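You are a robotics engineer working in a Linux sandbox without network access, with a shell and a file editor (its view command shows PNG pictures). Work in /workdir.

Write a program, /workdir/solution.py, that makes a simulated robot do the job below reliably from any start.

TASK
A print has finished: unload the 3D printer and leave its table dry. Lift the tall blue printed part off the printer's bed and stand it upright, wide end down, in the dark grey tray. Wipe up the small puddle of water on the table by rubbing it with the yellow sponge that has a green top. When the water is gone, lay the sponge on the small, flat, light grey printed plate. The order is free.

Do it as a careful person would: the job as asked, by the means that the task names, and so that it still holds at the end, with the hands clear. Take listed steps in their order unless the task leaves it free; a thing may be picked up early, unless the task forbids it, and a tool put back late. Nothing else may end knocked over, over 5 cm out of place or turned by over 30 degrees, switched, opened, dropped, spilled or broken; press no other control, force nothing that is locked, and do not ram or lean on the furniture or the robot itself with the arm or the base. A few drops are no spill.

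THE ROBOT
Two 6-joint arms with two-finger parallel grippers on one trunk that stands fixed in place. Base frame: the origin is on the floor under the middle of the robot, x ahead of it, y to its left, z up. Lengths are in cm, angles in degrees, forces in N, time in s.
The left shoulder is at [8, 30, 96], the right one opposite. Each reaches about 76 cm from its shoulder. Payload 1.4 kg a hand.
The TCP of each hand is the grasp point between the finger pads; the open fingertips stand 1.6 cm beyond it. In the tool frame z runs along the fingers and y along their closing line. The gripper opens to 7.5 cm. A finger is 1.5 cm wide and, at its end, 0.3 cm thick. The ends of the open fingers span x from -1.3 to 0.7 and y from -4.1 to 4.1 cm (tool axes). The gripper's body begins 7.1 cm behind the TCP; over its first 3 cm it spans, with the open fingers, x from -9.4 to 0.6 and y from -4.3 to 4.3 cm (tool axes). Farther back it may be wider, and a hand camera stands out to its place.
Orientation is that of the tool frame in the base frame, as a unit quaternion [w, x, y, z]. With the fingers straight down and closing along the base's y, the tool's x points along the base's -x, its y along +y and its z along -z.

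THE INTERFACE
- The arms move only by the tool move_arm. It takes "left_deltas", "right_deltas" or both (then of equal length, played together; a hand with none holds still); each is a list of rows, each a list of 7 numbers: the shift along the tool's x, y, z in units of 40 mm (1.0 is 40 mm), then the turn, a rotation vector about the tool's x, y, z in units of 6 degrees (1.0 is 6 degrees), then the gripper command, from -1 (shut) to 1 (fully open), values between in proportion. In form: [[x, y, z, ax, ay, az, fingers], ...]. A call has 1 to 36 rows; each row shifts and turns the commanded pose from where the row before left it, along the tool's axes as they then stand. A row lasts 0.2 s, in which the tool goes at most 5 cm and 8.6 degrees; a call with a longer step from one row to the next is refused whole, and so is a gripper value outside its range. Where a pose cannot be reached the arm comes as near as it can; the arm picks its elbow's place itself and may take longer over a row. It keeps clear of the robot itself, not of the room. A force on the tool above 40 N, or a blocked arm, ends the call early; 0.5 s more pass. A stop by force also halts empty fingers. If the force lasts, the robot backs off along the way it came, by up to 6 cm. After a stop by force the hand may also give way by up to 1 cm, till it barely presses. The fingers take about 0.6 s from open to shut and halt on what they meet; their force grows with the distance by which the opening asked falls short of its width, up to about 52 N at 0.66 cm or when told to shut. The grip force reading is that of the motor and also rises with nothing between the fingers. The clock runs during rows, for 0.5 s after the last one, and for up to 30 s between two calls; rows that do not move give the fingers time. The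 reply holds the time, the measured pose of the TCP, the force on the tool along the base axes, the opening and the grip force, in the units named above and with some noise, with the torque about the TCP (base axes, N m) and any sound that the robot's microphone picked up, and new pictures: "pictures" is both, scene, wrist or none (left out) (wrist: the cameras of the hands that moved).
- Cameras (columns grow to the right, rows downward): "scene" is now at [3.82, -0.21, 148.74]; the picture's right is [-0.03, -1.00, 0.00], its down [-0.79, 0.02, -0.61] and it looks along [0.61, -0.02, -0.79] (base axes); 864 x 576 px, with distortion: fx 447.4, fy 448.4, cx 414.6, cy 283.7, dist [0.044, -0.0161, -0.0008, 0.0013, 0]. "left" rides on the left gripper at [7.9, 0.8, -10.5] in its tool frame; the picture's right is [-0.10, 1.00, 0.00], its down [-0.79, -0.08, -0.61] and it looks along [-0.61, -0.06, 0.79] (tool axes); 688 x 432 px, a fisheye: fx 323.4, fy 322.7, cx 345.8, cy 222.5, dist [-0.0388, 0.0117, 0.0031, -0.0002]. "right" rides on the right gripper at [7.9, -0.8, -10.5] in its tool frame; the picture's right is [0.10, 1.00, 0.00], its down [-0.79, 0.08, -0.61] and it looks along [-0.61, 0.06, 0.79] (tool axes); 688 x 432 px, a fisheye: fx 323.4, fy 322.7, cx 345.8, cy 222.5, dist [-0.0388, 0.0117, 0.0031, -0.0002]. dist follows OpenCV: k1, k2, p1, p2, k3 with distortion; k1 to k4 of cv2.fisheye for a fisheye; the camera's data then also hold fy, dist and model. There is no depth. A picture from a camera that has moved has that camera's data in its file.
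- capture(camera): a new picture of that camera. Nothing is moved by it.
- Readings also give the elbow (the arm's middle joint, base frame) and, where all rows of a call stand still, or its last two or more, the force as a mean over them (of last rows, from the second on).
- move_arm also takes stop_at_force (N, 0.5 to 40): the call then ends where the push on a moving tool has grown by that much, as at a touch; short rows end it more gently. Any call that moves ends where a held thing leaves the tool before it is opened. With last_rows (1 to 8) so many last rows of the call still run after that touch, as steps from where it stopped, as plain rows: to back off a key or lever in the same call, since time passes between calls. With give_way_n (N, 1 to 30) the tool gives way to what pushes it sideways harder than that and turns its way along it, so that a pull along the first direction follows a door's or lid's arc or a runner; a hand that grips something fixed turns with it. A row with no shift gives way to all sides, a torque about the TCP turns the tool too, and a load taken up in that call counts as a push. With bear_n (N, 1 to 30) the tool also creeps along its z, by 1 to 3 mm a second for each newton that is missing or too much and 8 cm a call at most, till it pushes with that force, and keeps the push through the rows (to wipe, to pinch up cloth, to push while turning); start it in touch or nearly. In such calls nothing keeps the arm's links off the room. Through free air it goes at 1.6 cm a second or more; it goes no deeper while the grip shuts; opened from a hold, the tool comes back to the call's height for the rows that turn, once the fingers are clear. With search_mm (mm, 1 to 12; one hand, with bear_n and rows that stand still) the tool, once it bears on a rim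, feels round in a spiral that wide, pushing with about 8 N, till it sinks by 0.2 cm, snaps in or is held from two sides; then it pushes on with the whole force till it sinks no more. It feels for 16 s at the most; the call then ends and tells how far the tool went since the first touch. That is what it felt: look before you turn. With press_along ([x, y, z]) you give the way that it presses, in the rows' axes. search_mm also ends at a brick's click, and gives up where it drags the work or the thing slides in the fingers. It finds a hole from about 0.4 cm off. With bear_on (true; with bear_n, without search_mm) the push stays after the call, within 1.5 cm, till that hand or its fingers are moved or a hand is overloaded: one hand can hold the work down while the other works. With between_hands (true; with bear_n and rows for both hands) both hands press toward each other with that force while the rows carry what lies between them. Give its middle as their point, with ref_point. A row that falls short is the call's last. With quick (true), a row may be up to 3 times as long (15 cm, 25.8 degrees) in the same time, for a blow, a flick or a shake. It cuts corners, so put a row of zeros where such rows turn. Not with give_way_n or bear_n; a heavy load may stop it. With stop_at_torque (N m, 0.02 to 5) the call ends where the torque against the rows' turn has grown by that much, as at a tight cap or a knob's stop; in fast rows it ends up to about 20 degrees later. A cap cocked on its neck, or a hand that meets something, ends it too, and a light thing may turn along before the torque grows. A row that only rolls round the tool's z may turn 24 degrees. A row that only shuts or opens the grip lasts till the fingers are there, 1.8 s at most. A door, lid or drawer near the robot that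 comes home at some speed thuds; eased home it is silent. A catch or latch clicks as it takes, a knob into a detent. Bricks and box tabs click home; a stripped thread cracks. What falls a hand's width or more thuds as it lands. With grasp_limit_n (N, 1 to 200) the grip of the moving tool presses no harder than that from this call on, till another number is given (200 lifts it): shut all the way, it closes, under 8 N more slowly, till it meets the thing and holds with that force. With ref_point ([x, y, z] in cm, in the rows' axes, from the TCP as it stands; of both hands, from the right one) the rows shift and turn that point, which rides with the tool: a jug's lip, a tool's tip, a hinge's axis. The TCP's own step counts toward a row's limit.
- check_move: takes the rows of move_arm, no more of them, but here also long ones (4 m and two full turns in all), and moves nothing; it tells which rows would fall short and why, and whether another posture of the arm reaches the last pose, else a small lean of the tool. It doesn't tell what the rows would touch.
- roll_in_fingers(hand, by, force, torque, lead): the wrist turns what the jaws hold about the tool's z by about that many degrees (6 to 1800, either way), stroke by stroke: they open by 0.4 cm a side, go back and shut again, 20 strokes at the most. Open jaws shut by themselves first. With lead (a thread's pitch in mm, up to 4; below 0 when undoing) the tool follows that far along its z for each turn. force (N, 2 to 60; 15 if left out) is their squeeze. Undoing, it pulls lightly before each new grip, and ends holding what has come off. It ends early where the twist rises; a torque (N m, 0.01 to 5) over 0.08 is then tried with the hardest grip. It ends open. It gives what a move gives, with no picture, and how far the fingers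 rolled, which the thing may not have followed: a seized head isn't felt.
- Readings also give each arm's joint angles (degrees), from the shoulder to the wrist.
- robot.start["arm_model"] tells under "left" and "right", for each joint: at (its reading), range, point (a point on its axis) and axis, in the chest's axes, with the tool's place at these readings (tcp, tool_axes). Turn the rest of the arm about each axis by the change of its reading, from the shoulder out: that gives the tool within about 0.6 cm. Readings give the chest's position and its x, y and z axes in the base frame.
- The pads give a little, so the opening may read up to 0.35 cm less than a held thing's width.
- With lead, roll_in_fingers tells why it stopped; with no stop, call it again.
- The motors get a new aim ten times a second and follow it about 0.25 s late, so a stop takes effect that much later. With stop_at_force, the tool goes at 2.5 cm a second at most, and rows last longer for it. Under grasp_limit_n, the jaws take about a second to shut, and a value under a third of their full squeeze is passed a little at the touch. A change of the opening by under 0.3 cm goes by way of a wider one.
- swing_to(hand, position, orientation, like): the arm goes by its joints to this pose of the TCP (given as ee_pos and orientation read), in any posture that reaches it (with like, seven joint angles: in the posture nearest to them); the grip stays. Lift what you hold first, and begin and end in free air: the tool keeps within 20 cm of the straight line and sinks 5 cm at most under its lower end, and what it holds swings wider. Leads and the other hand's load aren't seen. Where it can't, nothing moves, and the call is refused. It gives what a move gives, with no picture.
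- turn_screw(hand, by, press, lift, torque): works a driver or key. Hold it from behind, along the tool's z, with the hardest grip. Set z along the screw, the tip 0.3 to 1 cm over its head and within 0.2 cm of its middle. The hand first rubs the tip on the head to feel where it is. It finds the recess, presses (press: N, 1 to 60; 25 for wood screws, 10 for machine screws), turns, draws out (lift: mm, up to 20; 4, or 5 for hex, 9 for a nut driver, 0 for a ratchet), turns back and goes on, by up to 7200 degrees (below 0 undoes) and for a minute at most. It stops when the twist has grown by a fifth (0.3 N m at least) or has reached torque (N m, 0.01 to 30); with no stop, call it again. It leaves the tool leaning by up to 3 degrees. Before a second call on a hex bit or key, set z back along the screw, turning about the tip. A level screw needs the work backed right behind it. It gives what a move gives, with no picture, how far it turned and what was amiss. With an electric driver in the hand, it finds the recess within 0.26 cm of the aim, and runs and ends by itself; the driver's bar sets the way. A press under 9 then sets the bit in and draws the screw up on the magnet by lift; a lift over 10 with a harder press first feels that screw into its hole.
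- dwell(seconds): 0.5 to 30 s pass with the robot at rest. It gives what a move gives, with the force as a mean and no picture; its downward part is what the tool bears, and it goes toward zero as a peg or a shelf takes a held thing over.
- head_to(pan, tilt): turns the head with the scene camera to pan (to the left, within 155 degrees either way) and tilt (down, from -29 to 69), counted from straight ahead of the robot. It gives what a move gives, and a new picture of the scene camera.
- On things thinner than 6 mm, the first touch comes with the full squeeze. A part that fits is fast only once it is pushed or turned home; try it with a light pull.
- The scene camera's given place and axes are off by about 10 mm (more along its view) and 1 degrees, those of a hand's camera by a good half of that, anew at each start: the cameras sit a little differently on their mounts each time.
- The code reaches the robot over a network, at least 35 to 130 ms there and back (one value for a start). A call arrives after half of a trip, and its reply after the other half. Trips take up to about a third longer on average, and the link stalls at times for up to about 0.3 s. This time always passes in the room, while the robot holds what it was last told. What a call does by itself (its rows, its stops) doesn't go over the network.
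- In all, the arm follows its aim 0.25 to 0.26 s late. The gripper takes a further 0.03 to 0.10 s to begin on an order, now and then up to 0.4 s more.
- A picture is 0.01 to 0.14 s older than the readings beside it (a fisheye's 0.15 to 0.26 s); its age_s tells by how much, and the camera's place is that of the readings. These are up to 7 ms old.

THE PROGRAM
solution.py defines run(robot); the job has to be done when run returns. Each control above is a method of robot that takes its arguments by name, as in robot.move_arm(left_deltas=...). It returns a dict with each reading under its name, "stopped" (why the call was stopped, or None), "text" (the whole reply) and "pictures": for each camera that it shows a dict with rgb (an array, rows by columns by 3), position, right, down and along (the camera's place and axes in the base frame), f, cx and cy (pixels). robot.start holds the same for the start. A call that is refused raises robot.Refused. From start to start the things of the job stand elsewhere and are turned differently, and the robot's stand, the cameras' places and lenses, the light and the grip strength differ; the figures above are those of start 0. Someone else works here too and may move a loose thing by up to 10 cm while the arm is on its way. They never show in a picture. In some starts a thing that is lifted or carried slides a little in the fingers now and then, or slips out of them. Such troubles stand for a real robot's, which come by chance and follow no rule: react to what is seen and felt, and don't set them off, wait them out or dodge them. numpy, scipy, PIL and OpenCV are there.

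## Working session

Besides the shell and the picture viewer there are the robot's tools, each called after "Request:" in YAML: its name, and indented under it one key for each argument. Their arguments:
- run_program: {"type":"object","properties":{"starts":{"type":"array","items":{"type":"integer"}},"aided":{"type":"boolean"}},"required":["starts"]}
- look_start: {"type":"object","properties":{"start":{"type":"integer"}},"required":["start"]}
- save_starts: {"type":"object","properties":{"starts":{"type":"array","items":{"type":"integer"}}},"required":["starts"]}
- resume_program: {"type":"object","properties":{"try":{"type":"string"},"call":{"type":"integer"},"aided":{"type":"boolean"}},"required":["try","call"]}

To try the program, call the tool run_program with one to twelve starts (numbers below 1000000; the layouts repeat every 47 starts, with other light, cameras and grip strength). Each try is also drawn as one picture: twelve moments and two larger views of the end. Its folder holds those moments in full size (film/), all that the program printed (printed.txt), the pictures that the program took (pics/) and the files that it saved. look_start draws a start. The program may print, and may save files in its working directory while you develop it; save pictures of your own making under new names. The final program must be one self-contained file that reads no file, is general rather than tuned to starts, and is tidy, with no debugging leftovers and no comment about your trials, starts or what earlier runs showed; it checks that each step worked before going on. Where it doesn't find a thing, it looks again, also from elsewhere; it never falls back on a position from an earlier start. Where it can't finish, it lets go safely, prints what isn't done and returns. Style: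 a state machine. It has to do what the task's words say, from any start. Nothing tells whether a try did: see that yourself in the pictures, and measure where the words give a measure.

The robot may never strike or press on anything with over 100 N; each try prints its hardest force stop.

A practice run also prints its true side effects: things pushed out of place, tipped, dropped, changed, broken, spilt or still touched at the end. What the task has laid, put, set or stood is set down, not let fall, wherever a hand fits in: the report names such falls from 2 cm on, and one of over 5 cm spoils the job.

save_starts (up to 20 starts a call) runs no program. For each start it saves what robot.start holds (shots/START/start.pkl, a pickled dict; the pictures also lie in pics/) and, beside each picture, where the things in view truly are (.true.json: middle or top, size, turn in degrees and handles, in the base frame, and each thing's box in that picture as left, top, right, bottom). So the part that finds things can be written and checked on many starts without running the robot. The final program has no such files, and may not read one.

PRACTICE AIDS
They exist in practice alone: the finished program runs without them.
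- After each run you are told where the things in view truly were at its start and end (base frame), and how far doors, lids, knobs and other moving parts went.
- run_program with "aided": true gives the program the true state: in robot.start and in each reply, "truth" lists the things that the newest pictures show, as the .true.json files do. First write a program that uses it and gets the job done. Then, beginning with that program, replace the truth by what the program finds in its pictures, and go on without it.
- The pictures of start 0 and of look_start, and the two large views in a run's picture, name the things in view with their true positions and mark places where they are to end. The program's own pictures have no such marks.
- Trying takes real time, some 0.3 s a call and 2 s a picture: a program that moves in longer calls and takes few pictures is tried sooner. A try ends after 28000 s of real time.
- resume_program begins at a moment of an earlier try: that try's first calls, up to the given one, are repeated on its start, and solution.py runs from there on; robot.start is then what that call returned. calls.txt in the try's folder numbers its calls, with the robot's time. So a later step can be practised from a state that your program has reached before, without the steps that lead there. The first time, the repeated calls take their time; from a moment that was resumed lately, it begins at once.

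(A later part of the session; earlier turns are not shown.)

View /workdir/dev/z.jpg

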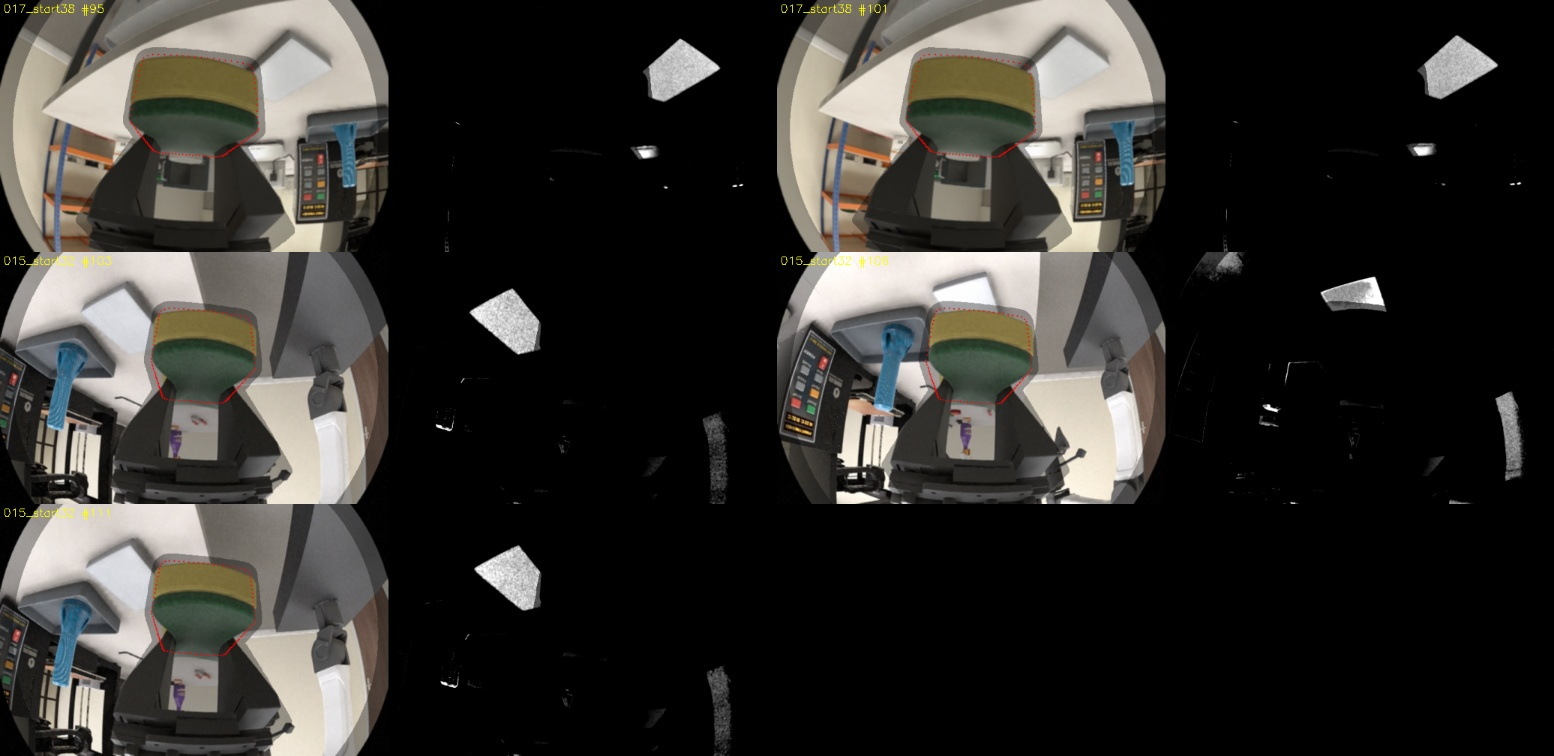

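```bash
cd /workdir/dev; wc -l p1_vision.py p2_robot.py p3_job.py; cat p1_vision.py
```

```text
  597 p1_vision.py
  231 p2_robot.py
  550 p3_job.py
 1378 total
"""Unload the 3D printer and wipe its table dry.

The left hand stands the blue part in the tray. The right hand wipes up the water with the sponge
and lays the sponge on the grey plate. The head camera finds the things, the hand cameras measure
them from close by, and a state machine chooses each next step from what is seen and felt.
Lengths are in cm and angles in degrees, in the base frame unless said otherwise.
"""
from collections import Counter
from dataclasses import dataclass
from enum import Enum, auto
from itertools import product

import cv2
import numpy as np
from scipy.optimize import least_squares
from scipy.spatial.distance import cdist
from scipy.spatial.transform import Rotation

UP = np.array([0.0, 0.0, 1.0])

# The workplace
TABLE_Z = 90.0
TABLE_TINT = np.array([1.0, 0.94, 0.87])
BED_Z = TABLE_Z + 8.9
WORK_AREA = (24.0, 88.0, -68.0, 58.0)   # x from, x to, y from, y to
FREE_TABLE_END = 79.0                   # x beyond which machines stand
CELL = 0.25                             # grid of the views from above
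TRAY_FLOOR = 0.4
STEM_RADIUS = 1.55
PART_MIDDLE = 5.3                       # height of the middle of the part's outline

# The robot; points are in tool axes
UPPER_ARM, FOREARM, WRIST_LINK = 26.4, 25.2, 7.4
LEAST_SPARE, NEARLY_STRAIGHT = 0.7, 2.0  # reach to spare; with less the arm sways and gains nothing
WRIST = np.array([-4.4, 0.0, -16.6])
FINGERTIP = np.array([0.7, 3.9, 1.6])   # of the open hand
HAND_CAMERA = np.array([[7.9, 0.0, -11.0], [8.1, 0.0, -12.5]])     # balls that cover it
HAND_CAMERA_RADIUS = 1.9
FULL_OPENING = 7.5
ROW_TIME, ROW_SHIFT, ROW_TURN, ROWS_PER_CALL = 0.2, 4.0, 6.0, 36
HEAD_ANGLES = ((0, 47), (-22, 52), (22, 42), (0, 62))

# The job
FAST, STEADY, SLOW, GENTLE = 16.0, 9.0, 4.0, 1.5    # cm/s
HOVER, SINK_STEP = 6.0, 0.6             # a load is set down from this height, in such steps
TRAVEL_Z = TABLE_Z + 13.0
PART_GRIP_HEIGHT, PART_FETCH_HEIGHT = 11.2, 7.8
PART_GRIP_LEAN = (72, 104)
GRIP_DEPTH = (-0.7, 1.15)               # how far beyond the TCP the stem's axis may lie
PART_LIFT, DRAW_OUT = 4.0, 14.0         # the part's way out of the printer
CREEP = 0.8                             # how far the soft arm gives way outward as its load touches down
SPONGE_GRIP_HEIGHT = 2.2
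SPONGE_HOLD_WIDTH = 2.8                 # a narrower grip has the sponge only by its edge or on its side
PART_GRIP_FORCE, PINCH_FORCE, SPONGE_GRIP_FORCE = 200, 15, 12
PUDDLE_AREA, DROP_AREA = 9.0, 0.8       # least wet areas in cm2, before and after wiping
WIPE_RADIUS = 11.0
ATTEMPTS, SETBACKS = 6, 20              # tries at one step, and failed steps in all


class StepFailed(Exception):
    """A step did not have the result that it should have."""


# ---------------------------------------------------------------- geometry

def unit(v):
    return v / np.linalg.norm(v, axis=-1, keepdims=True)


def turn(rotvec):
    return Rotation.from_rotvec(np.asarray(rotvec, float), degrees=True).as_matrix()


def rotvec(matrix):
    return Rotation.from_matrix(matrix).as_rotvec(degrees=True)


def bearing(v):
    return float(np.degrees(np.arctan2(v[1], v[0])))


def towards(heading):
    return turn(UP * heading)[:, 0]


def wrap(angle, period=360.0):
    return (angle + period / 2) % period - period / 2


def flat_distance(a, b):
    return float(np.hypot(a[0] - b[0], a[1] - b[1]))


def at_height(point, z):
    return np.array([point[0], point[1], z])


def swing(a, b):
    """The least rotation that takes the direction a to b."""
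    return Rotation.align_vectors([b], [a])[0].as_matrix()


def tool_axes(heading, lean):
    """Fingers down at lean 0 and level at lean 90, closing level, the camera on the lower side."""
    return turn(UP * heading) @ turn([0, -lean, 0]) @ np.diag([-1.0, 1.0, -1.0])


@dataclass(frozen=True, eq=False)
class Pose:
    """A tool's pose, or a thing's with its origin in the middle of its underside."""
    at: np.ndarray
    axes: np.ndarray

    @staticmethod
    def upright(at, yaw=0.0):
        return Pose(np.asarray(at, float), turn(UP * yaw))

    @property
    def yaw(self):
        return bearing(self.axes[:, 0])

    @property
    def tilt(self):
        return float(np.degrees(np.arccos(np.clip(self.axes[2, 2], -1, 1))))

    def place(self, points):
        return np.asarray(points) @ self.axes.T + self.at

    def local(self, points):
        return (np.asarray(points) - self.at) @ self.axes

    def shifted(self, by):
        return Pose(self.at + by, self.axes)

    def inverse(self):
        return Pose(-self.at @ self.axes, self.axes.T)

    def __matmul__(self, other):
        return Pose(self.place(other.at), self.axes @ other.axes)

    @staticmethod
    def step(values):
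        """From a shift and a rotation vector."""
        return Pose(np.asarray(values[:3], float), turn(values[3:]))


NO_STEP = Pose.step(np.zeros(6))


# ---------------------------------------------------------------- the things' shapes and colours

def ring(length, width, corner, z):
    """Points round a rectangle with round corners; a circle when the corners take up all of it."""
    angle = np.radians(np.arange(5, 360, 10))
    c, s = np.cos(angle), np.sin(angle)
    return np.column_stack([np.sign(c) * (length / 2 - corner) + corner * c,
                            np.sign(s) * (width / 2 - corner) + corner * s, np.full(len(c), z)])


def slab(length, width, height, corner):
    return np.vstack([ring(length, width, corner, z) for z in (0, height)])


def lathe(*profile):
    return np.vstack([ring(2 * r, 2 * r, r, z) for r, z in profile])


def ramp(value, low, high):
    return np.clip((value - low) / (high - low), 0, 1).astype(np.float32)


def part_colour(view):
    r, g, b = cv2.split(view.balanced)
    blue = ramp((np.minimum(b, 1.35 * g) - r - 2) / (b + r + 8), 0.07, 0.21) * ramp((b + 4) / (g + 4), 0.85, 1.0)
    return cv2.morphologyEx(blue, cv2.MORPH_CLOSE, np.ones((7, 3) if view.fisheye else (1, 1)))


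def green_colour(view):
    r, g, b = cv2.split(view.tone)
    return ramp(g - np.maximum(r, b), 0.03, 0.11 if view.fisheye else 0.2)


def sponge_colour(view):
    r, g, b = cv2.split(view.tone)
    return np.maximum(ramp(np.minimum(r, g) - b, 0.15, 0.55) * ramp(g - r, -0.4, -0.25), green_colour(view))


def tray_colour(view):
    return ramp(view.blueness, 0.0, 0.1) * ramp(-view.lightness, 0.3, 0.6) * ramp(view.lightness, -2.4, -1.9)


def plate_colour(view):
    return ramp(view.blueness, 0.02, 0.09) * ramp(view.lightness, -0.55, -0.2)


@dataclass(frozen=True, eq=False)
class Shape:
    name: str
    size: tuple     # length, width, height
    pieces: tuple   # the corners of the convex pieces that have its colour
    colour: object  # view -> how well each pixel matches, 0 to 1

    @property
    def middle(self):
        return self.size[2] / 2 * UP

    def edges(self, spacing=0.7):
        """Points along the upper edges of the box round it."""
        length, width, height = self.size
        corners = np.array([[-1, -1], [1, -1], [1, 1], [-1, 1], [-1, -1]]) * [length / 2, width / 2]
        sides = [np.linspace(a, b, int(np.linalg.norm(b - a) / spacing) + 2) for a, b in zip(corners, corners[1:])]
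        return np.insert(np.vstack(sides), 2, height, axis=1)


PART = Shape("blue part", (6.3, 6.3, 13.8),
             (lathe((3.15, 0), (3.15, 1.2), (STEM_RADIUS, 5.5)), lathe((STEM_RADIUS, 5.0), (STEM_RADIUS, 13.8))),
             part_colour)
FOOT = Shape("foot of the blue part", (6.3, 6.3, 1.2), PART.pieces[:1], part_colour)
SPONGE = Shape("sponge", (9.0, 6.0, 3.2), (slab(9.0, 6.0, 3.2, 0.8),), sponge_colour)
TRAY = Shape("tray", (20.0, 13.0, 2.8), (slab(20.0, 13.0, 2.8, 1.2),), tray_colour)
PLATE = Shape("plate", (11.0, 7.5, 1.4), (ring(11.0, 7.5, 0.2, 1.4),), plate_colour)
ON_EDGE = Pose.step([0.0, SPONGE.size[2] / 2, SPONGE.size[1] / 2, 90.0, 0.0, 0.0])
TURNED_OVER = Pose.step([0.0, 0.0, SPONGE.size[2], 180.0, 0.0, 0.0])
BED_EDGE = slab(2.0, 12.0, 4.0, 0.1) + [-5.0, 0.0, -2.7]    # with its clip, as it lies from the part on the bed


# ---------------------------------------------------------------- pictures

class View:
    """A picture with its camera model, and its colours as logarithms of their ratio to the table's."""

    def __init__(self, picture, correction=NO_STEP):
        self.rgb = cv2.GaussianBlur(np.asarray(picture["rgb"], np.float32), (0, 0), 0.7)
        axes = Rotation.from_matrix(np.column_stack([picture[k] for k in ("right", "down", "along")]))
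        self.given = Pose(np.asarray(picture["position"], float), axes.as_matrix())
        self.pose = self.given @ correction
        self.focal = np.array([picture["f"], picture.get("fy", picture["f"])])
        self.centre = np.array([picture["cx"], picture["cy"]])
        self.dist = np.asarray(picture.get("dist", np.zeros(5)), float)
        self.fisheye = picture.get("model") == "fisheye"
        rows, columns = np.indices(self.rgb.shape[:2])
        radius = np.hypot(columns - self.centre[0], rows - self.centre[1]) / self.focal[0]
        self.clear = ((radius < 1.0) | (not self.fisheye)).astype(np.uint8)
        points = grid((36, 66, -45, 45), TABLE_Z, 1.0)
        table = self.sample(self.rgb, points)[self.sample(self.clear, points) > 0]
        sees_table = len(table) > 100
        white = light_colour(table if sees_table else self.rgb[self.clear > 0])
        self.balanced = self.rgb * np.float32(TABLE_TINT * white[0] / white if sees_table else 1)
        self.tone = np.log((self.rgb + 4) / (white + 4)).astype(np.float32)
        self.lightness = self.tone.mean(axis=2)
        self.blueness = self.tone[..., 2] - self.tone[..., 0]

    def bend(self, angle):
        return np.polyval(np.r_[self.dist[3::-1], 1.0], angle ** 2)

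    def project(self, points):
        local = self.pose.local(points)
        xy, z = local[..., :2], local[..., 2:]
        if self.fisheye:
            r = np.linalg.norm(xy, axis=-1, keepdims=True) + 1e-9
            angle = np.minimum(np.arctan2(r, z), 1.5)
            return xy / r * angle * self.bend(angle) * self.focal + self.centre
        k1, k2, p1, p2, k3 = self.dist
        xy = xy / np.maximum(z, 1e-3)
        r2 = np.minimum((xy ** 2).sum(axis=-1, keepdims=True), 2.5)
        skew = 2 * xy.prod(axis=-1, keepdims=True) * [p1, p2] + (r2 + 2 * xy ** 2) * [p2, p1]
        return (xy * np.polyval([k3, k2, k1, 1], r2) + skew) * self.focal + self.centre

    def ray(self, pixel):
        xy = (np.asarray(pixel, float) - self.centre) / self.focal
        if self.fisheye:
            angle = r = np.linalg.norm(xy) + 1e-9
            for _ in range(8):
                angle = r / self.bend(angle)
            return self.pose.axes @ np.r_[xy / r * np.sin(angle), np.cos(angle)]
        xy = cv2.undistortPoints(xy.reshape(1, 1, 2), np.eye(3), self.dist).ravel()
        return self.pose.axes @ unit(np.r_[xy, 1.0])

    def on_level(self, pixel, z):
        ray = self.ray(pixel)
        return self.pose.at + ray * (z - self.pose.at[2]) / min(ray[2], -1e-3)

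    def sample(self, image, points):
        return pick(image, self.project(points))

    def outline(self, pieces, pose, spacing=0.4):
        """For each piece: points along its outline as seen from here, and the way on from each."""
        outlines = []
        for piece in pieces:
            rays = pose.place(piece) - self.pose.at
            facing = rays @ swing(UP, unit(unit(rays).mean(axis=0)))
            hull = cv2.convexHull((1000 * facing[:, :2] / facing[:, 2:]).astype(np.float32), returnPoints=False)
            corners = piece[np.r_[hull.ravel(), hull[0]]]
            way = np.r_[0, np.cumsum(np.linalg.norm(np.diff(corners, axis=0), axis=1))]
            steps = np.arange(0, way[-1] - 0.05, spacing)
            outlines.append([np.column_stack([np.interp(steps + ahead, way, c) for c in corners.T])
                             for ahead in (0, 0.05)])
        return outlines

    def silhouette(self, pieces, pose):
        mask = np.zeros_like(self.clear)
        for points, _ in self.outline(pieces, pose, 0.2):
            cv2.fillPoly(mask, [np.round(self.project(pose.place(points))).astype(np.int32)], 1)
        return mask

    def hide(self, mask, margin):
        self.clear[grow(mask, margin) > 0] = 0

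    def hide_balls(self, balls):
        for middle, radius in balls:
            depth = self.pose.local(middle)[2]
            pixel = self.project(middle)
            if depth > 2 * radius and np.abs(pixel).max() < 3000:
                size = self.focal[0] * radius * np.linalg.norm(middle - self.pose.at) / depth ** 2
                cv2.circle(self.clear, tuple(int(v) for v in pixel), int(size), 0, -1)


def light_colour(colours):
    light = colours.sum(axis=1)
    return np.median(colours[light >= 0.7 * np.percentile(light, 80)], axis=0) + 1e-3


def pick(image, pixels):
    pixels = np.clip(pixels, -1e4, 1e4).astype(np.float32)
    return cv2.remap(image, pixels[..., 0], pixels[..., 1], cv2.INTER_LINEAR)


def grow(mask, pixels):
    return cv2.dilate(mask, cv2.getStructuringElement(cv2.MORPH_ELLIPSE, (2 * pixels + 1,) * 2))


def opened(mask, size):
    return cv2.morphologyEx(mask.astype(np.uint8), cv2.MORPH_OPEN, np.ones((size, size)))


def closed(mask, size):
    return cv2.morphologyEx(mask.astype(np.uint8), cv2.MORPH_CLOSE, np.ones((size, size)))


def within(area, point):
    return area[0] < point[0] < area[1] and area[2] < point[1] < area[3]


def grid(area, z, cell=CELL):
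    x, y = np.meshgrid(np.arange(area[0], area[1], cell), np.arange(area[2], area[3], cell), indexing="ij")
    return np.stack([x, y, np.full_like(x, z)], axis=-1)


def patches(mask, least):
    """The connected patches of a mask that have at least so many cells, the largest first."""
    _, labels, stats, _ = cv2.connectedComponentsWithStats(mask.astype(np.uint8))
    areas = stats[1:, cv2.CC_STAT_AREA]
    return [labels == k + 1 for k in np.argsort(-areas)[:12] if areas[k] >= least]


# ---------------------------------------------------------------- finding things

def edge_offsets(view, colour, pixels, outward, search):
    """How far outward of each pixel the colour ends, and whether it clearly does so there."""
    steps = np.arange(-search - 5, search + 6)
    lines = pixels[:, None] + outward[:, None] * steps[:, None]
    drop = cv2.filter2D(pick(colour, lines), -1, np.array([[1, 2, 2, 0, -2, -2, -1]], np.float32) / 5)
    drop *= cv2.erode(pick(view.clear, lines), np.ones((1, 7), np.uint8))
    each = np.arange(len(pixels))
    rough = 5 + np.argmax((drop * np.exp(-0.5 * (steps / (1.5 * search)) ** 2))[:, 5:-5], axis=1)
    slope = np.linalg.norm(np.gradient(pick(view.rgb, lines), axis=1), axis=2)
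    near = np.abs(np.arange(len(steps)) - rough[:, None]) <= 3
    sharp = np.argmax(slope * near, axis=1)
    before, peak, after = (slope[each, sharp + k] for k in (-1, 0, 1))
    between = np.clip(0.5 * (after - before) / np.maximum(2 * peak - before - after, 1e-6), -0.5, 0.5)
    return steps[sharp] + between, drop[each, rough] > 0.3


def fit_outline(view, shape, colour, guess, slack, reach, frame=None):
    """Moves a shape from a guessed pose till its outline lies on the edges of its colour.

    slack: how far the guess may be off along and about the axes of the frame, which are the base's
    through the shape's middle unless given; reach: how far in pixels.
    """
    slack = np.maximum(slack, 1e-3)
    frame = frame or Pose.upright(guess.place(shape.middle))
    held = frame.inverse() @ guess

    def posed(x):
        return frame @ Pose.step(x * slack) @ held

    def misfit(x):
        gaps = ((view.project(posed(x).place(points)) - targets) * outward).sum(axis=1)
        soft = max(1.0, search / 4)
        return np.r_[0.8 * np.sign(gaps) * soft * np.sqrt(np.log1p((gaps / soft) ** 2)), x]

    x = np.zeros(6)
    for search in (reach, reach, reach * 2 // 3, reach // 3 + 1, 3, 3):
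        pose = posed(x)
        points, onward = (np.vstack(v) for v in zip(*view.outline(shape.pieces, pose)))
        pixels = view.project(pose.place(points))
        outward = unit(view.project(pose.place(onward)) - pixels + 1e-9)[:, ::-1] * [1, -1]
        offsets, use = edge_offsets(view, colour, pixels, outward, search)
        use &= pick(view.silhouette(shape.pieces, pose), (pixels + 3 * outward)[None])[0] == 0
        if use.sum() < 12:
            return None
        points, outward, targets = points[use], outward[use], (pixels + outward * offsets[:, None])[use]
        x = least_squares(misfit, x, method="lm", max_nfev=80).x
    return posed(x)


def agreement(view, shape, colour, pose):
    """How much more of the colour lies in the shape than round it, and the share of it in sight."""
    inside = view.silhouette(shape.pieces, pose)
    margin = max(3, int(0.15 * np.sqrt(inside.sum())))
    around = (grow(inside, margin) > inside) & (view.clear > 0)
    seen = (inside > 0) & (view.clear > 0)
    if min(seen.sum(), around.sum()) < 20:
        return 0.0, 0.0
    return float(colour[seen].mean() - colour[around].mean()), float(seen.sum() / inside.sum())


def best_fit(view, shape, colour, guesses, slack, reach, frame=None, least=0.55):
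    """The pose that agrees best with the picture, from any of the guesses; None if none agrees."""
    best, best_score = None, least
    for guess in guesses:
        pose = fit_outline(view, shape, colour, guess, np.asarray(slack, float), reach, frame)
        if pose is not None:
            score, share = agreement(view, shape, colour, pose)
            if score > best_score and share > 0.3:
                best, best_score = pose, score
    return best


def snapped(view, shape, colour, pose, radius):
    """The pose shifted on its level, by about that radius at most, to where it covers most of the colour."""
    middle = pose.place(shape.middle)
    inside = view.silhouette(shape.pieces, pose)
    left, top, width, height = cv2.boundingRect(inside)
    if not width:
        return pose
    cover = cv2.filter2D((2 * colour - 1) * view.clear, -1, inside[top:top + height, left:left + width],
                         anchor=(0, 0), borderType=cv2.BORDER_CONSTANT)
    shifts = np.stack(np.indices(cover.shape)[::-1], axis=-1) - [left, top]
    near = np.linalg.norm(shifts, axis=-1) < radius * view.focal[0] / np.linalg.norm(middle - view.pose.at)
    return pose.shifted(view.on_level(view.project(middle) + shifts[near][cover[near].argmax()], middle[2]) - middle)


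def find_flat(view, shape, expected=None, stance=NO_STEP):
    """The pose of the tray, the plate or the sponge in the head camera's picture."""
    length, width, height = shape.size
    colour = shape.colour(view)
    points = grid(WORK_AREA, TABLE_Z + (height if shape is PLATE else stance.place(shape.middle)[2]))
    mask = view.sample(colour * view.clear, points) > 0.5
    mask = opened(closed(mask, 3) | (closed(mask, 41) > view.sample(view.clear, points)), 7)
    green = view.sample(green_colour(view), points)
    guesses, joined = [expected] if expected else [], []
    for patch in patches(mask, 0.4 * length * width / CELL ** 2):
        share = patch.sum() * CELL ** 2 / (length * width)
        if share > 2.6 or (shape is SPONGE and green[patch].mean() < 0.03):
            continue
        middle, _, yaw = cv2.minAreaRect(points[patch][:, :2].astype(np.float32))
        poses = [Pose.upright([*middle, TABLE_Z], yaw + extra) @ stance for extra in range(0, 180, 15)]
        guesses += poses[::6 if stance is NO_STEP else 3]
        if share > 1.2:     # it may touch something of its own colour
            joined += poses
    slack = (3, 3, 0, 0, 0, 20)
    return (best_fit(view, shape, colour, guesses, slack, 7) or
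            best_fit(view, shape, colour, [snapped(view, shape, colour, p, length / 2) for p in joined], slack, 7))


def find_sponge(view):
    """The pose of the sponge in the head camera's picture, lying flat or standing on a long edge."""
    colour, green = SPONGE.colour(view), green_colour(view)

    def green_top(pose):
        return view.sample(green, pose.place(SPONGE.edges() * [0.8, 0.7, 1])[None]).mean()

    flat = find_flat(view, SPONGE)
    if flat and green_top(flat) > 0.8:
        return flat
    poses = filter(None, (flat, find_flat(view, SPONGE, stance=ON_EDGE)))
    pose = max(poses, key=lambda p: agreement(view, SPONGE, colour, p)[0], default=None)
    return max((pose, pose @ TURNED_OVER), key=green_top) if pose and pose.tilt > 45 else pose


def levelled(seen, hand):
    """A measured pose turned upright about the hand, whose readings are off by some degrees."""
    righting = rotvec(swing(seen.axes[:, 2], UP))
    righting *= min(1.0, 7.0 / (np.linalg.norm(righting) + 1e-6))
    return Pose.upright(hand.at + turn(righting) @ (seen.at - hand.at), seen.yaw)


def measure_flat(view, shape, expected, hand):
    """The pose of the plate or the sponge in a hand camera's picture."""
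    colour = shape.colour(view)
    guesses = [expected] + [snapped(view, shape, colour, expected, radius) for radius in (3, 10)]
    seen = best_fit(view, shape, colour, guesses, (3, 3, 1.2, 4, 4, 12), 24, least=0.78)
    return levelled(seen, hand) if seen and seen.tilt < 20 else None


def find_foot(view, expected):
    """The pose of the part's foot in the head camera's picture, while the hand hides the stem."""
    colour = FOOT.colour(view)
    guess = snapped(view, FOOT, colour, expected, 5)
    view.hide_balls([(guess.place([0, 0, 7]), 4.0)])
    return best_fit(view, FOOT, colour, [guess], (3, 3, 0, 0, 0, 0), 6, least=0.63)


def on_bed(part):
    return part.at[2] > BED_Z - 4.5


def find_part(view):
    """The pose of the blue part in the head camera's picture; beyond the free table it stands on the bed."""
    colour = PART.colour(view)
    guesses = []
    for patch in patches(closed((colour > 0.5) * view.clear, 3), 200):
        middle = np.argwhere(patch)[:, ::-1].mean(axis=0)
        base = BED_Z if view.on_level(middle, TABLE_Z + PART_MIDDLE)[0] > FREE_TABLE_END else TABLE_Z
        guesses.append(Pose.upright(at_height(view.on_level(middle, base + PART_MIDDLE), base)))
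    guesses = [guess for guess in guesses if within(WORK_AREA, guess.at)]
    return best_fit(view, PART, colour, guesses, (3, 3, 0, 0, 0, 0), 6)


def measure_part(view, expected):
    """The pose of the standing part in a hand camera's picture, which shows it upside down."""
    if on_bed(expected):
        view.hide(view.silhouette([BED_EDGE], expected), 3)
    colour = PART.colour(view)
    top = expected.place([0, 0, PART.size[2]])
    distance = np.linalg.norm(top - view.pose.at)
    guesses = [expected]
    for patch in patches(opened(colour > 0.5, 7), 1500)[:2]:
        rows, columns = np.nonzero(patch)
        end = [columns[rows > rows.max() - 15].mean(), rows.max() - 0.5 * view.focal[0] * STEM_RADIUS / distance]
        guesses.append(expected.shifted(view.pose.at + distance * view.ray(end) - top))
    return best_fit(view, PART, colour, guesses, (3, 3, 3, 5, 5, 0), 24)


def measure_held(view, shape, hand, held):
    """The pose of the thing in the hand, in its camera's picture. The part may have swung between the pads."""
    colour = shape.colour(view)
    if shape is SPONGE:
        return best_fit(view, shape, colour, [hand @ held], (1.0, 0.3, 1.0, 0, 0, 0), 24, hand)
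    for swings, least in (((0,), 0.82), (range(-20, 71, 10), 0.72)):
        guesses = [hand @ Pose.step([0, 0, 0, 0, -angle, 0]) @ held for angle in swings]
        pose = best_fit(view, shape, colour, guesses, (1.5, 0.2, 0.4, 2, 4, 2), 24, hand, least)
        if pose:
            return pose
    return None


def camera_correction(view, tool, lightness):
    """How far a hand camera sits from its given place, as the open fingertips show."""
    dark = opened(lightness < -0.6, 2)
    tips = tool.place([FINGERTIP, FINGERTIP * [1, -1, 1]])
    found = []
    for column, row in view.project(tips).astype(int):
        top, left = row - 60, column - 50
        fingers = [p for p in patches(dark[top:row + 70, left:column + 50], 200) if p[-1].any()]
        if not fingers or fingers[0][0].any():
            return None
        rows, columns = np.nonzero(fingers[0])
        found.append([left + columns[rows <= rows.min() + 2].mean() - 0.5, top + rows.min() - 1.0])
    fit = least_squares(lambda shift: (view.project(tips - view.pose.axes @ shift) - found).ravel(), np.zeros(3))
    return Pose(fit.x, np.eye(3)) if np.abs(fit.fun).max() < 3 and np.linalg.norm(fit.x) < 2.5 else None


class TableMap:
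    """The table from above, as the head camera sees it: where it is free, and where it looks wet."""

    def __init__(self, view, things):
        self.points = grid(WORK_AREA, TABLE_Z)
        self.seen = view.sample(view.clear, self.points) > 0
        light, blue = view.sample(view.lightness, self.points), view.sample(view.blueness, self.points)
        plain = self.seen & (np.abs(light) < 0.45) & (np.abs(blue) < 0.12)

        def excess(values):
            values = cv2.GaussianBlur(values, (0, 0), 1.3)
            coded = np.where(plain, np.clip(128 + 250 * values, 0, 255), 128).astype(np.uint8)
            return values - (cv2.medianBlur(coded, 49) - 128.0) / 250

        light, blue = excess(light), excess(blue)
        taken = opened(~plain | (light < -0.22) | (blue < -0.04) | (blue > 0.09), 2)
        for shape, pose in things.items():
            taken |= view.sample(view.silhouette(shape.pieces, pose), self.points)
        free = (patches(grow(taken, 5) == 0, 1) or [np.zeros_like(plain)])[0]
        self.room = cv2.distanceTransform(grow(free.astype(np.uint8), 5), cv2.DIST_L2, 5) * CELL
        self.wetness = np.minimum(-light / 0.08, blue / 0.035) * free

    def at(self, image, points):
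        cells = (np.asarray(points)[..., :2] - self.points[0, 0, :2]) / CELL
        return pick(image.astype(np.float32), cells.reshape(1, -1, 2)[..., ::-1])[0]

    def water(self, least, near=None):
        """The points of the largest wet patch of at least that area, if there is one."""
        wet = self.wetness > 0.45
        if near is not None:
            wet &= np.linalg.norm(self.points - near, axis=-1) < WIPE_RADIUS
        found = patches(opened(closed(wet, 5), 3), least / CELL ** 2)
        return self.points[found[0]] if found else None
```

```bash
cd /workdir/dev; cat p2_robot.py; cat build.sh; cat ed.py
```

```text
# ---------------------------------------------------------------- the robot

class Arm:
    """Moves are made from the measured pose, because the soft joints rest a little off their aim."""

    def __init__(self, robot, side):
        self.robot, self.side = robot, side
        self.outward = 1 if side == "left" else -1
        self.root = np.array([6.0, 30.0 * self.outward, 96.0])
        self.opening = FULL_OPENING
        self.camera_correction = NO_STEP
        self.height_error = 0.0     # how much too high the readings are, as found at the last grip
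        self.lean_error = 0.0       # and how much too level
        self.read(robot.start)

    def read(self, reply):
        w, x, y, z = reply[f"{self.side}_orientation"]
        self.pose = Pose(np.array(reply[f"{self.side}_ee_pos"], float), Rotation.from_quat([x, y, z, w]).as_matrix())
        self.width = reply[f"{self.side}_width"]
        self.elbow = np.array(reply[f"{self.side}_elbow"], float)

    @property
    def heading(self):
        return bearing(self.pose.axes[:, 1]) - 90

    @property
    def holding(self):
        return self.opening == 0 and self.width > 1.2

    def heading_to(self, point):
        return bearing(point - self.root)

    def links(self, pose):
        """The way out along the arm's plane, the shoulder, the forearm's end and the wrist."""
        wrist = pose.place(WRIST)
        out = towards(self.heading_to(wrist))
        link = unit(out * (pose.axes[:, 2] @ out) + UP * pose.axes[2, 2])
        return out, self.root + 2 * out, wrist - WRIST_LINK * link, wrist

    def spare_reach(self, pose):
        _, shoulder, end, _ = self.links(pose)
        return UPPER_ARM + FOREARM - np.linalg.norm(end - shoulder)

    def within_reach(self, pose):
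        _, shoulder, end, _ = self.links(pose)
        return pose.shifted(min(self.spare_reach(pose), 0.0) * unit(end - shoulder))

    def raised(self, rise):
        """The tool's pose after a turn at the shoulder alone, which asks for no more reach."""
        out, shoulder, _, _ = self.links(self.pose)
        pitch = turn(np.cross(out, UP) * np.degrees(rise / flat_distance(self.pose.at, shoulder)))
        return Pose(shoulder + pitch @ (self.pose.at - shoulder), pitch @ self.pose.axes)

    def leeway(self, pose):
        """How far a pose lies inside the arm's limits, with five degrees of a joint counted as 1 cm."""
        out, shoulder, end, wrist = self.links(pose)
        span = np.linalg.norm(end - shoulder)
        rise, link_rise = (bearing([v @ out, v[2]]) for v in (end - shoulder, wrist - end))
        droop = np.degrees(np.arccos(np.clip((FOREARM ** 2 + span ** 2 - UPPER_ARM ** 2) / (2 * FOREARM * span), -1, 1)))
        bend = wrap(rise - droop - link_rise)
        roll = np.degrees(np.arccos(np.clip(pose.axes[:, 0] @ np.cross(np.cross(UP, out), unit(wrist - end)), -1, 1)))
        return min(UPPER_ARM + FOREARM - span, span - 14, (bend + 74) / 5, (101 - bend) / 5, (110 - roll) / 5)

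    def hand_balls(self, pose):
        """Balls that cover the hand from the wrist to the roots of the fingers."""
        _, _, end, wrist = self.links(pose)
        palm = pose.place([[-4.4, y, -10.0] for y in (-4.5, 0.0, 4.5)])
        middles = [*palm, (palm[1] + wrist) / 2, wrist, (wrist + end) / 2, end]
        return [(middle, 5.0) for middle in middles] + [(middle, 3.0) for middle in pose.place(HAND_CAMERA)]

    def balls(self):
        _, shoulder, end, _ = self.links(self.pose)
        middles = [*np.linspace(end, self.elbow, 9), *np.linspace(self.elbow, shoulder, 9)]
        return self.hand_balls(self.pose) + [(middle, 5.0) for middle in middles]

    def freedom(self, pose, part):
        """The leeway at a pose, or the hand's distance from the tall part where that is less."""
        if not part:
            return self.leeway(pose)
        stem = part.place(np.linspace(0, PART.size[2], 8)[:, None] * UP)
        gaps = [np.linalg.norm(stem - middle, axis=1).min() - radius for middle, radius in self.hand_balls(pose)]
        return min(self.leeway(pose), min(gaps) - STEM_RADIUS)

    def stand_off(self, pose, way):
        """The pose shifted by the whole way, or by as much of it as is in reach."""
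        poses = [pose.shifted(share * way) for share in (1.0, 0.85, 0.7, 0.55)]
        return next((p for p in poses if self.leeway(p) > 0.3), poses[-1])

    def fingers(self):
        """The two fingers as convex pieces in tool axes."""
        return [np.array([[x, side * (self.width / 2 + y), z]
                          for back, thickness, z in ((-1.3, 0.35, 1.6), (-9.4, 2.7, -7.0))
                          for x in (back, 0.7) for y in (0, thickness)]) for side in (-1, 1)]

    def play(self, steps, **options):
        grip = 2 * self.opening / FULL_OPENING - 1
        rows = [[*map(float, step[:3] / ROW_SHIFT), *map(float, step[3:] / ROW_TURN), grip] for step in steps]
        for first in range(0, len(rows), ROWS_PER_CALL):
            reply = self.robot.move_arm(**{f"{self.side}_deltas": rows[first:first + ROWS_PER_CALL]}, **options)
            self.read(reply)
            if reply["stopped"]:
                raise StepFailed(f"the {self.side} arm stopped: {reply['stopped']}")
        return reply

    def move(self, *poses, speed=FAST):
        """Goes through the poses. A nearly straight arm sways, and is given time to come to rest."""
        steps = []
        for here, there in zip((self.pose, *poses), poses):
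            shift, spin = there.at - here.at, rotvec(here.axes.T @ there.axes)
            count = int(max(np.linalg.norm(shift), np.linalg.norm(spin) / 2.2) / (speed * ROW_TIME)) + 1
            steps += [np.r_[shift @ here.axes @ turn(spin * k / count), spin] / count for k in range(count)]
        self.play(steps)
        if self.spare_reach(self.pose) < NEARLY_STRAIGHT:
            self.play(np.zeros((6, 6)))

    def shift(self, *ways, speed=STEADY):
        self.move(*(self.pose.shifted(by) for by in np.cumsum(ways, axis=0)), speed=speed)

    def error(self, pose):
        """How far the tool is from a pose, with six degrees counted as 1 cm."""
        return max(np.linalg.norm(pose.at - self.pose.at), np.linalg.norm(rotvec(pose.axes.T @ self.pose.axes)) / 6)

    def reach(self, pose, speed=STEADY, tolerance=0.35):
        """Moves to a pose and takes out what the joints' sag leaves."""
        self.move(pose, speed=speed)
        pose = self.within_reach(pose)
        for _ in range(3):
            if self.error(pose) < tolerance:
                break
            self.move(pose, speed=min(speed, SLOW))
        if self.error(pose) > tolerance + 1.5:
            raise StepFailed(f"the {self.side} hand did not get to its place")

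    def rise_to(self, z):
        if self.pose.at[2] < z - 1:
            self.shift(UP * (z - self.pose.at[2]))

    def go_aside(self, x, y, heading, lean):
        """To a place at travelling height on the arm's own side."""
        place = Pose(np.array([x, y * self.outward, TRAVEL_Z]), tool_axes(heading * self.outward, lean))
        if np.linalg.norm(place.at - self.pose.at) > 4:
            self.rise_to(TRAVEL_Z - 1)
            self.move(place)

    def withdraw(self):
        """Draws the open fingers back from a thing; a level hand rises first, to lift its camera."""
        ahead = towards(self.heading)
        if self.pose.axes[2, 2] < -0.6:
            self.shift(-7 * self.pose.axes[:, 2])
        else:
            rise = 3 * UP if self.pose.at[2] < BED_Z + 7 else 0 * UP
            self.shift(rise - 3 * ahead, rise - 8 * ahead)
            self.go_aside(34, 33, 0, 40)

    def touch_down(self, goal):
        """Sinks in short steps till the hand stays behind them; returns how far above the goal that is.

        A longer first step takes up the joints' friction, which would feel like a touch.
        """
        self.reach(goal.shifted(HOVER * UP), SLOW, 0.6)
        self.shift(-HOVER / 2 * UP, speed=SLOW)
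        heights = [self.pose.at[2]]
        while len(heights) < 20 and heights[-1] > goal.at[2] - 3.0:
            self.shift(-SINK_STEP * UP, speed=SLOW)
            heights.append(self.pose.at[2])
            lags = [steps * SINK_STEP - (heights[-1 - steps] - heights[-1]) for steps in range(min(len(heights), 5))]
            if max(lags) > (0.75 if heights[-1] < goal.at[2] + 1.2 else 1.3):
                return heights[-1] - goal.at[2]
        raise StepFailed(f"the {self.side} hand felt nothing to set its load on")

    def shut(self, force):
        self.opening = 0
        self.play(np.zeros((8, 6)), grasp_limit_n=force)

    def open(self, opening=FULL_OPENING):
        self.opening = min(opening, FULL_OPENING)
        self.play(np.zeros((4, 6)))

    def let_go(self):
        """Opens by stages, so that the thing settles between the fingers."""
        self.open(self.width + 1.0)
        self.open()

    def look(self):
        view = View(self.play(np.zeros((1, 6)), pictures="wrist")["pictures"][self.side], self.camera_correction)
        view.hide(view.silhouette([np.vstack(self.fingers())] if self.holding else self.fingers(), self.pose), 5)
        return view

    def calibrate(self):
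        """Finds the hand camera's true place from the fingertips, seen against the light table."""
        lightness = -np.inf
        for count, (x, y) in enumerate(((30, 30), (29, 40), (33, 22), (36, 36), (30, 48))):
            self.go_aside(x, y, 0, 12)
            view = self.look()
            lightness = np.maximum(lightness, view.lightness)
            correction = camera_correction(view, self.pose, lightness) if count else None
            if correction:
                self.camera_correction = correction
                return


class Head:
    """The head camera. Its given pose is corrected by things that a hand has measured as well."""

    def __init__(self, robot, arms):
        self.robot, self.arms = robot, arms
        self.sightings = {}
        self.correction = NO_STEP

    def look(self, angles=HEAD_ANGLES[0]):
        reply = self.robot.head_to(pan=angles[0], tilt=angles[1])
        return View(reply["pictures"]["scene"], self.correction)

    def hide_arms(self, view):
        for arm in self.arms:
            view.hide_balls(arm.balls())
            view.hide(view.silhouette(arm.fingers(), arm.pose), 6)

    def learn(self, shape, view, seen, measured):
        """Turns and shifts the camera so that what it has seen lies where the hand has measured it."""
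        seen, measured = seen.place(shape.middle), measured.place(shape.middle)
        self.sightings[shape] = unit(view.pose.local(seen)), view.given.local(measured)

        def misfit(x):
            gaps = [np.cross(ray, Pose.step(x).local(point)) / 0.4 for ray, point in self.sightings.values()]
            return np.r_[np.ravel(gaps), x / [0.8, 0.8, 1.2, 0.8, 0.8, 0.8]]

        self.correction = Pose.step(least_squares(misfit, np.zeros(6)).x)
        view.pose = view.given @ self.correction
#!/bin/bash
cd /workdir/dev
cat p1_vision.py p2_robot.py p3_job.py > sol.py
if [ "$1" = final ]; then cp sol.py ../solution.py; else cat sol.py harness.py > ../solution.py; fi
python3 -c "import sol" && wc -l ../solution.py
V,R,J='/workdir/dev/p1_vision.py','/workdir/dev/p2_robot.py','/workdir/dev/p3_job.py'
def sub(path,old,new):
    s=open(path).read();assert s.count(old)==1,(path,old,s.count(old));open(path,'w').write(s.replace(old,new))
def between(path,a,b,new):
    s=open(path).read();i=s.index(a);j=s.index(b,i);open(path,'w').write(s[:i]+new+s[j:])
```

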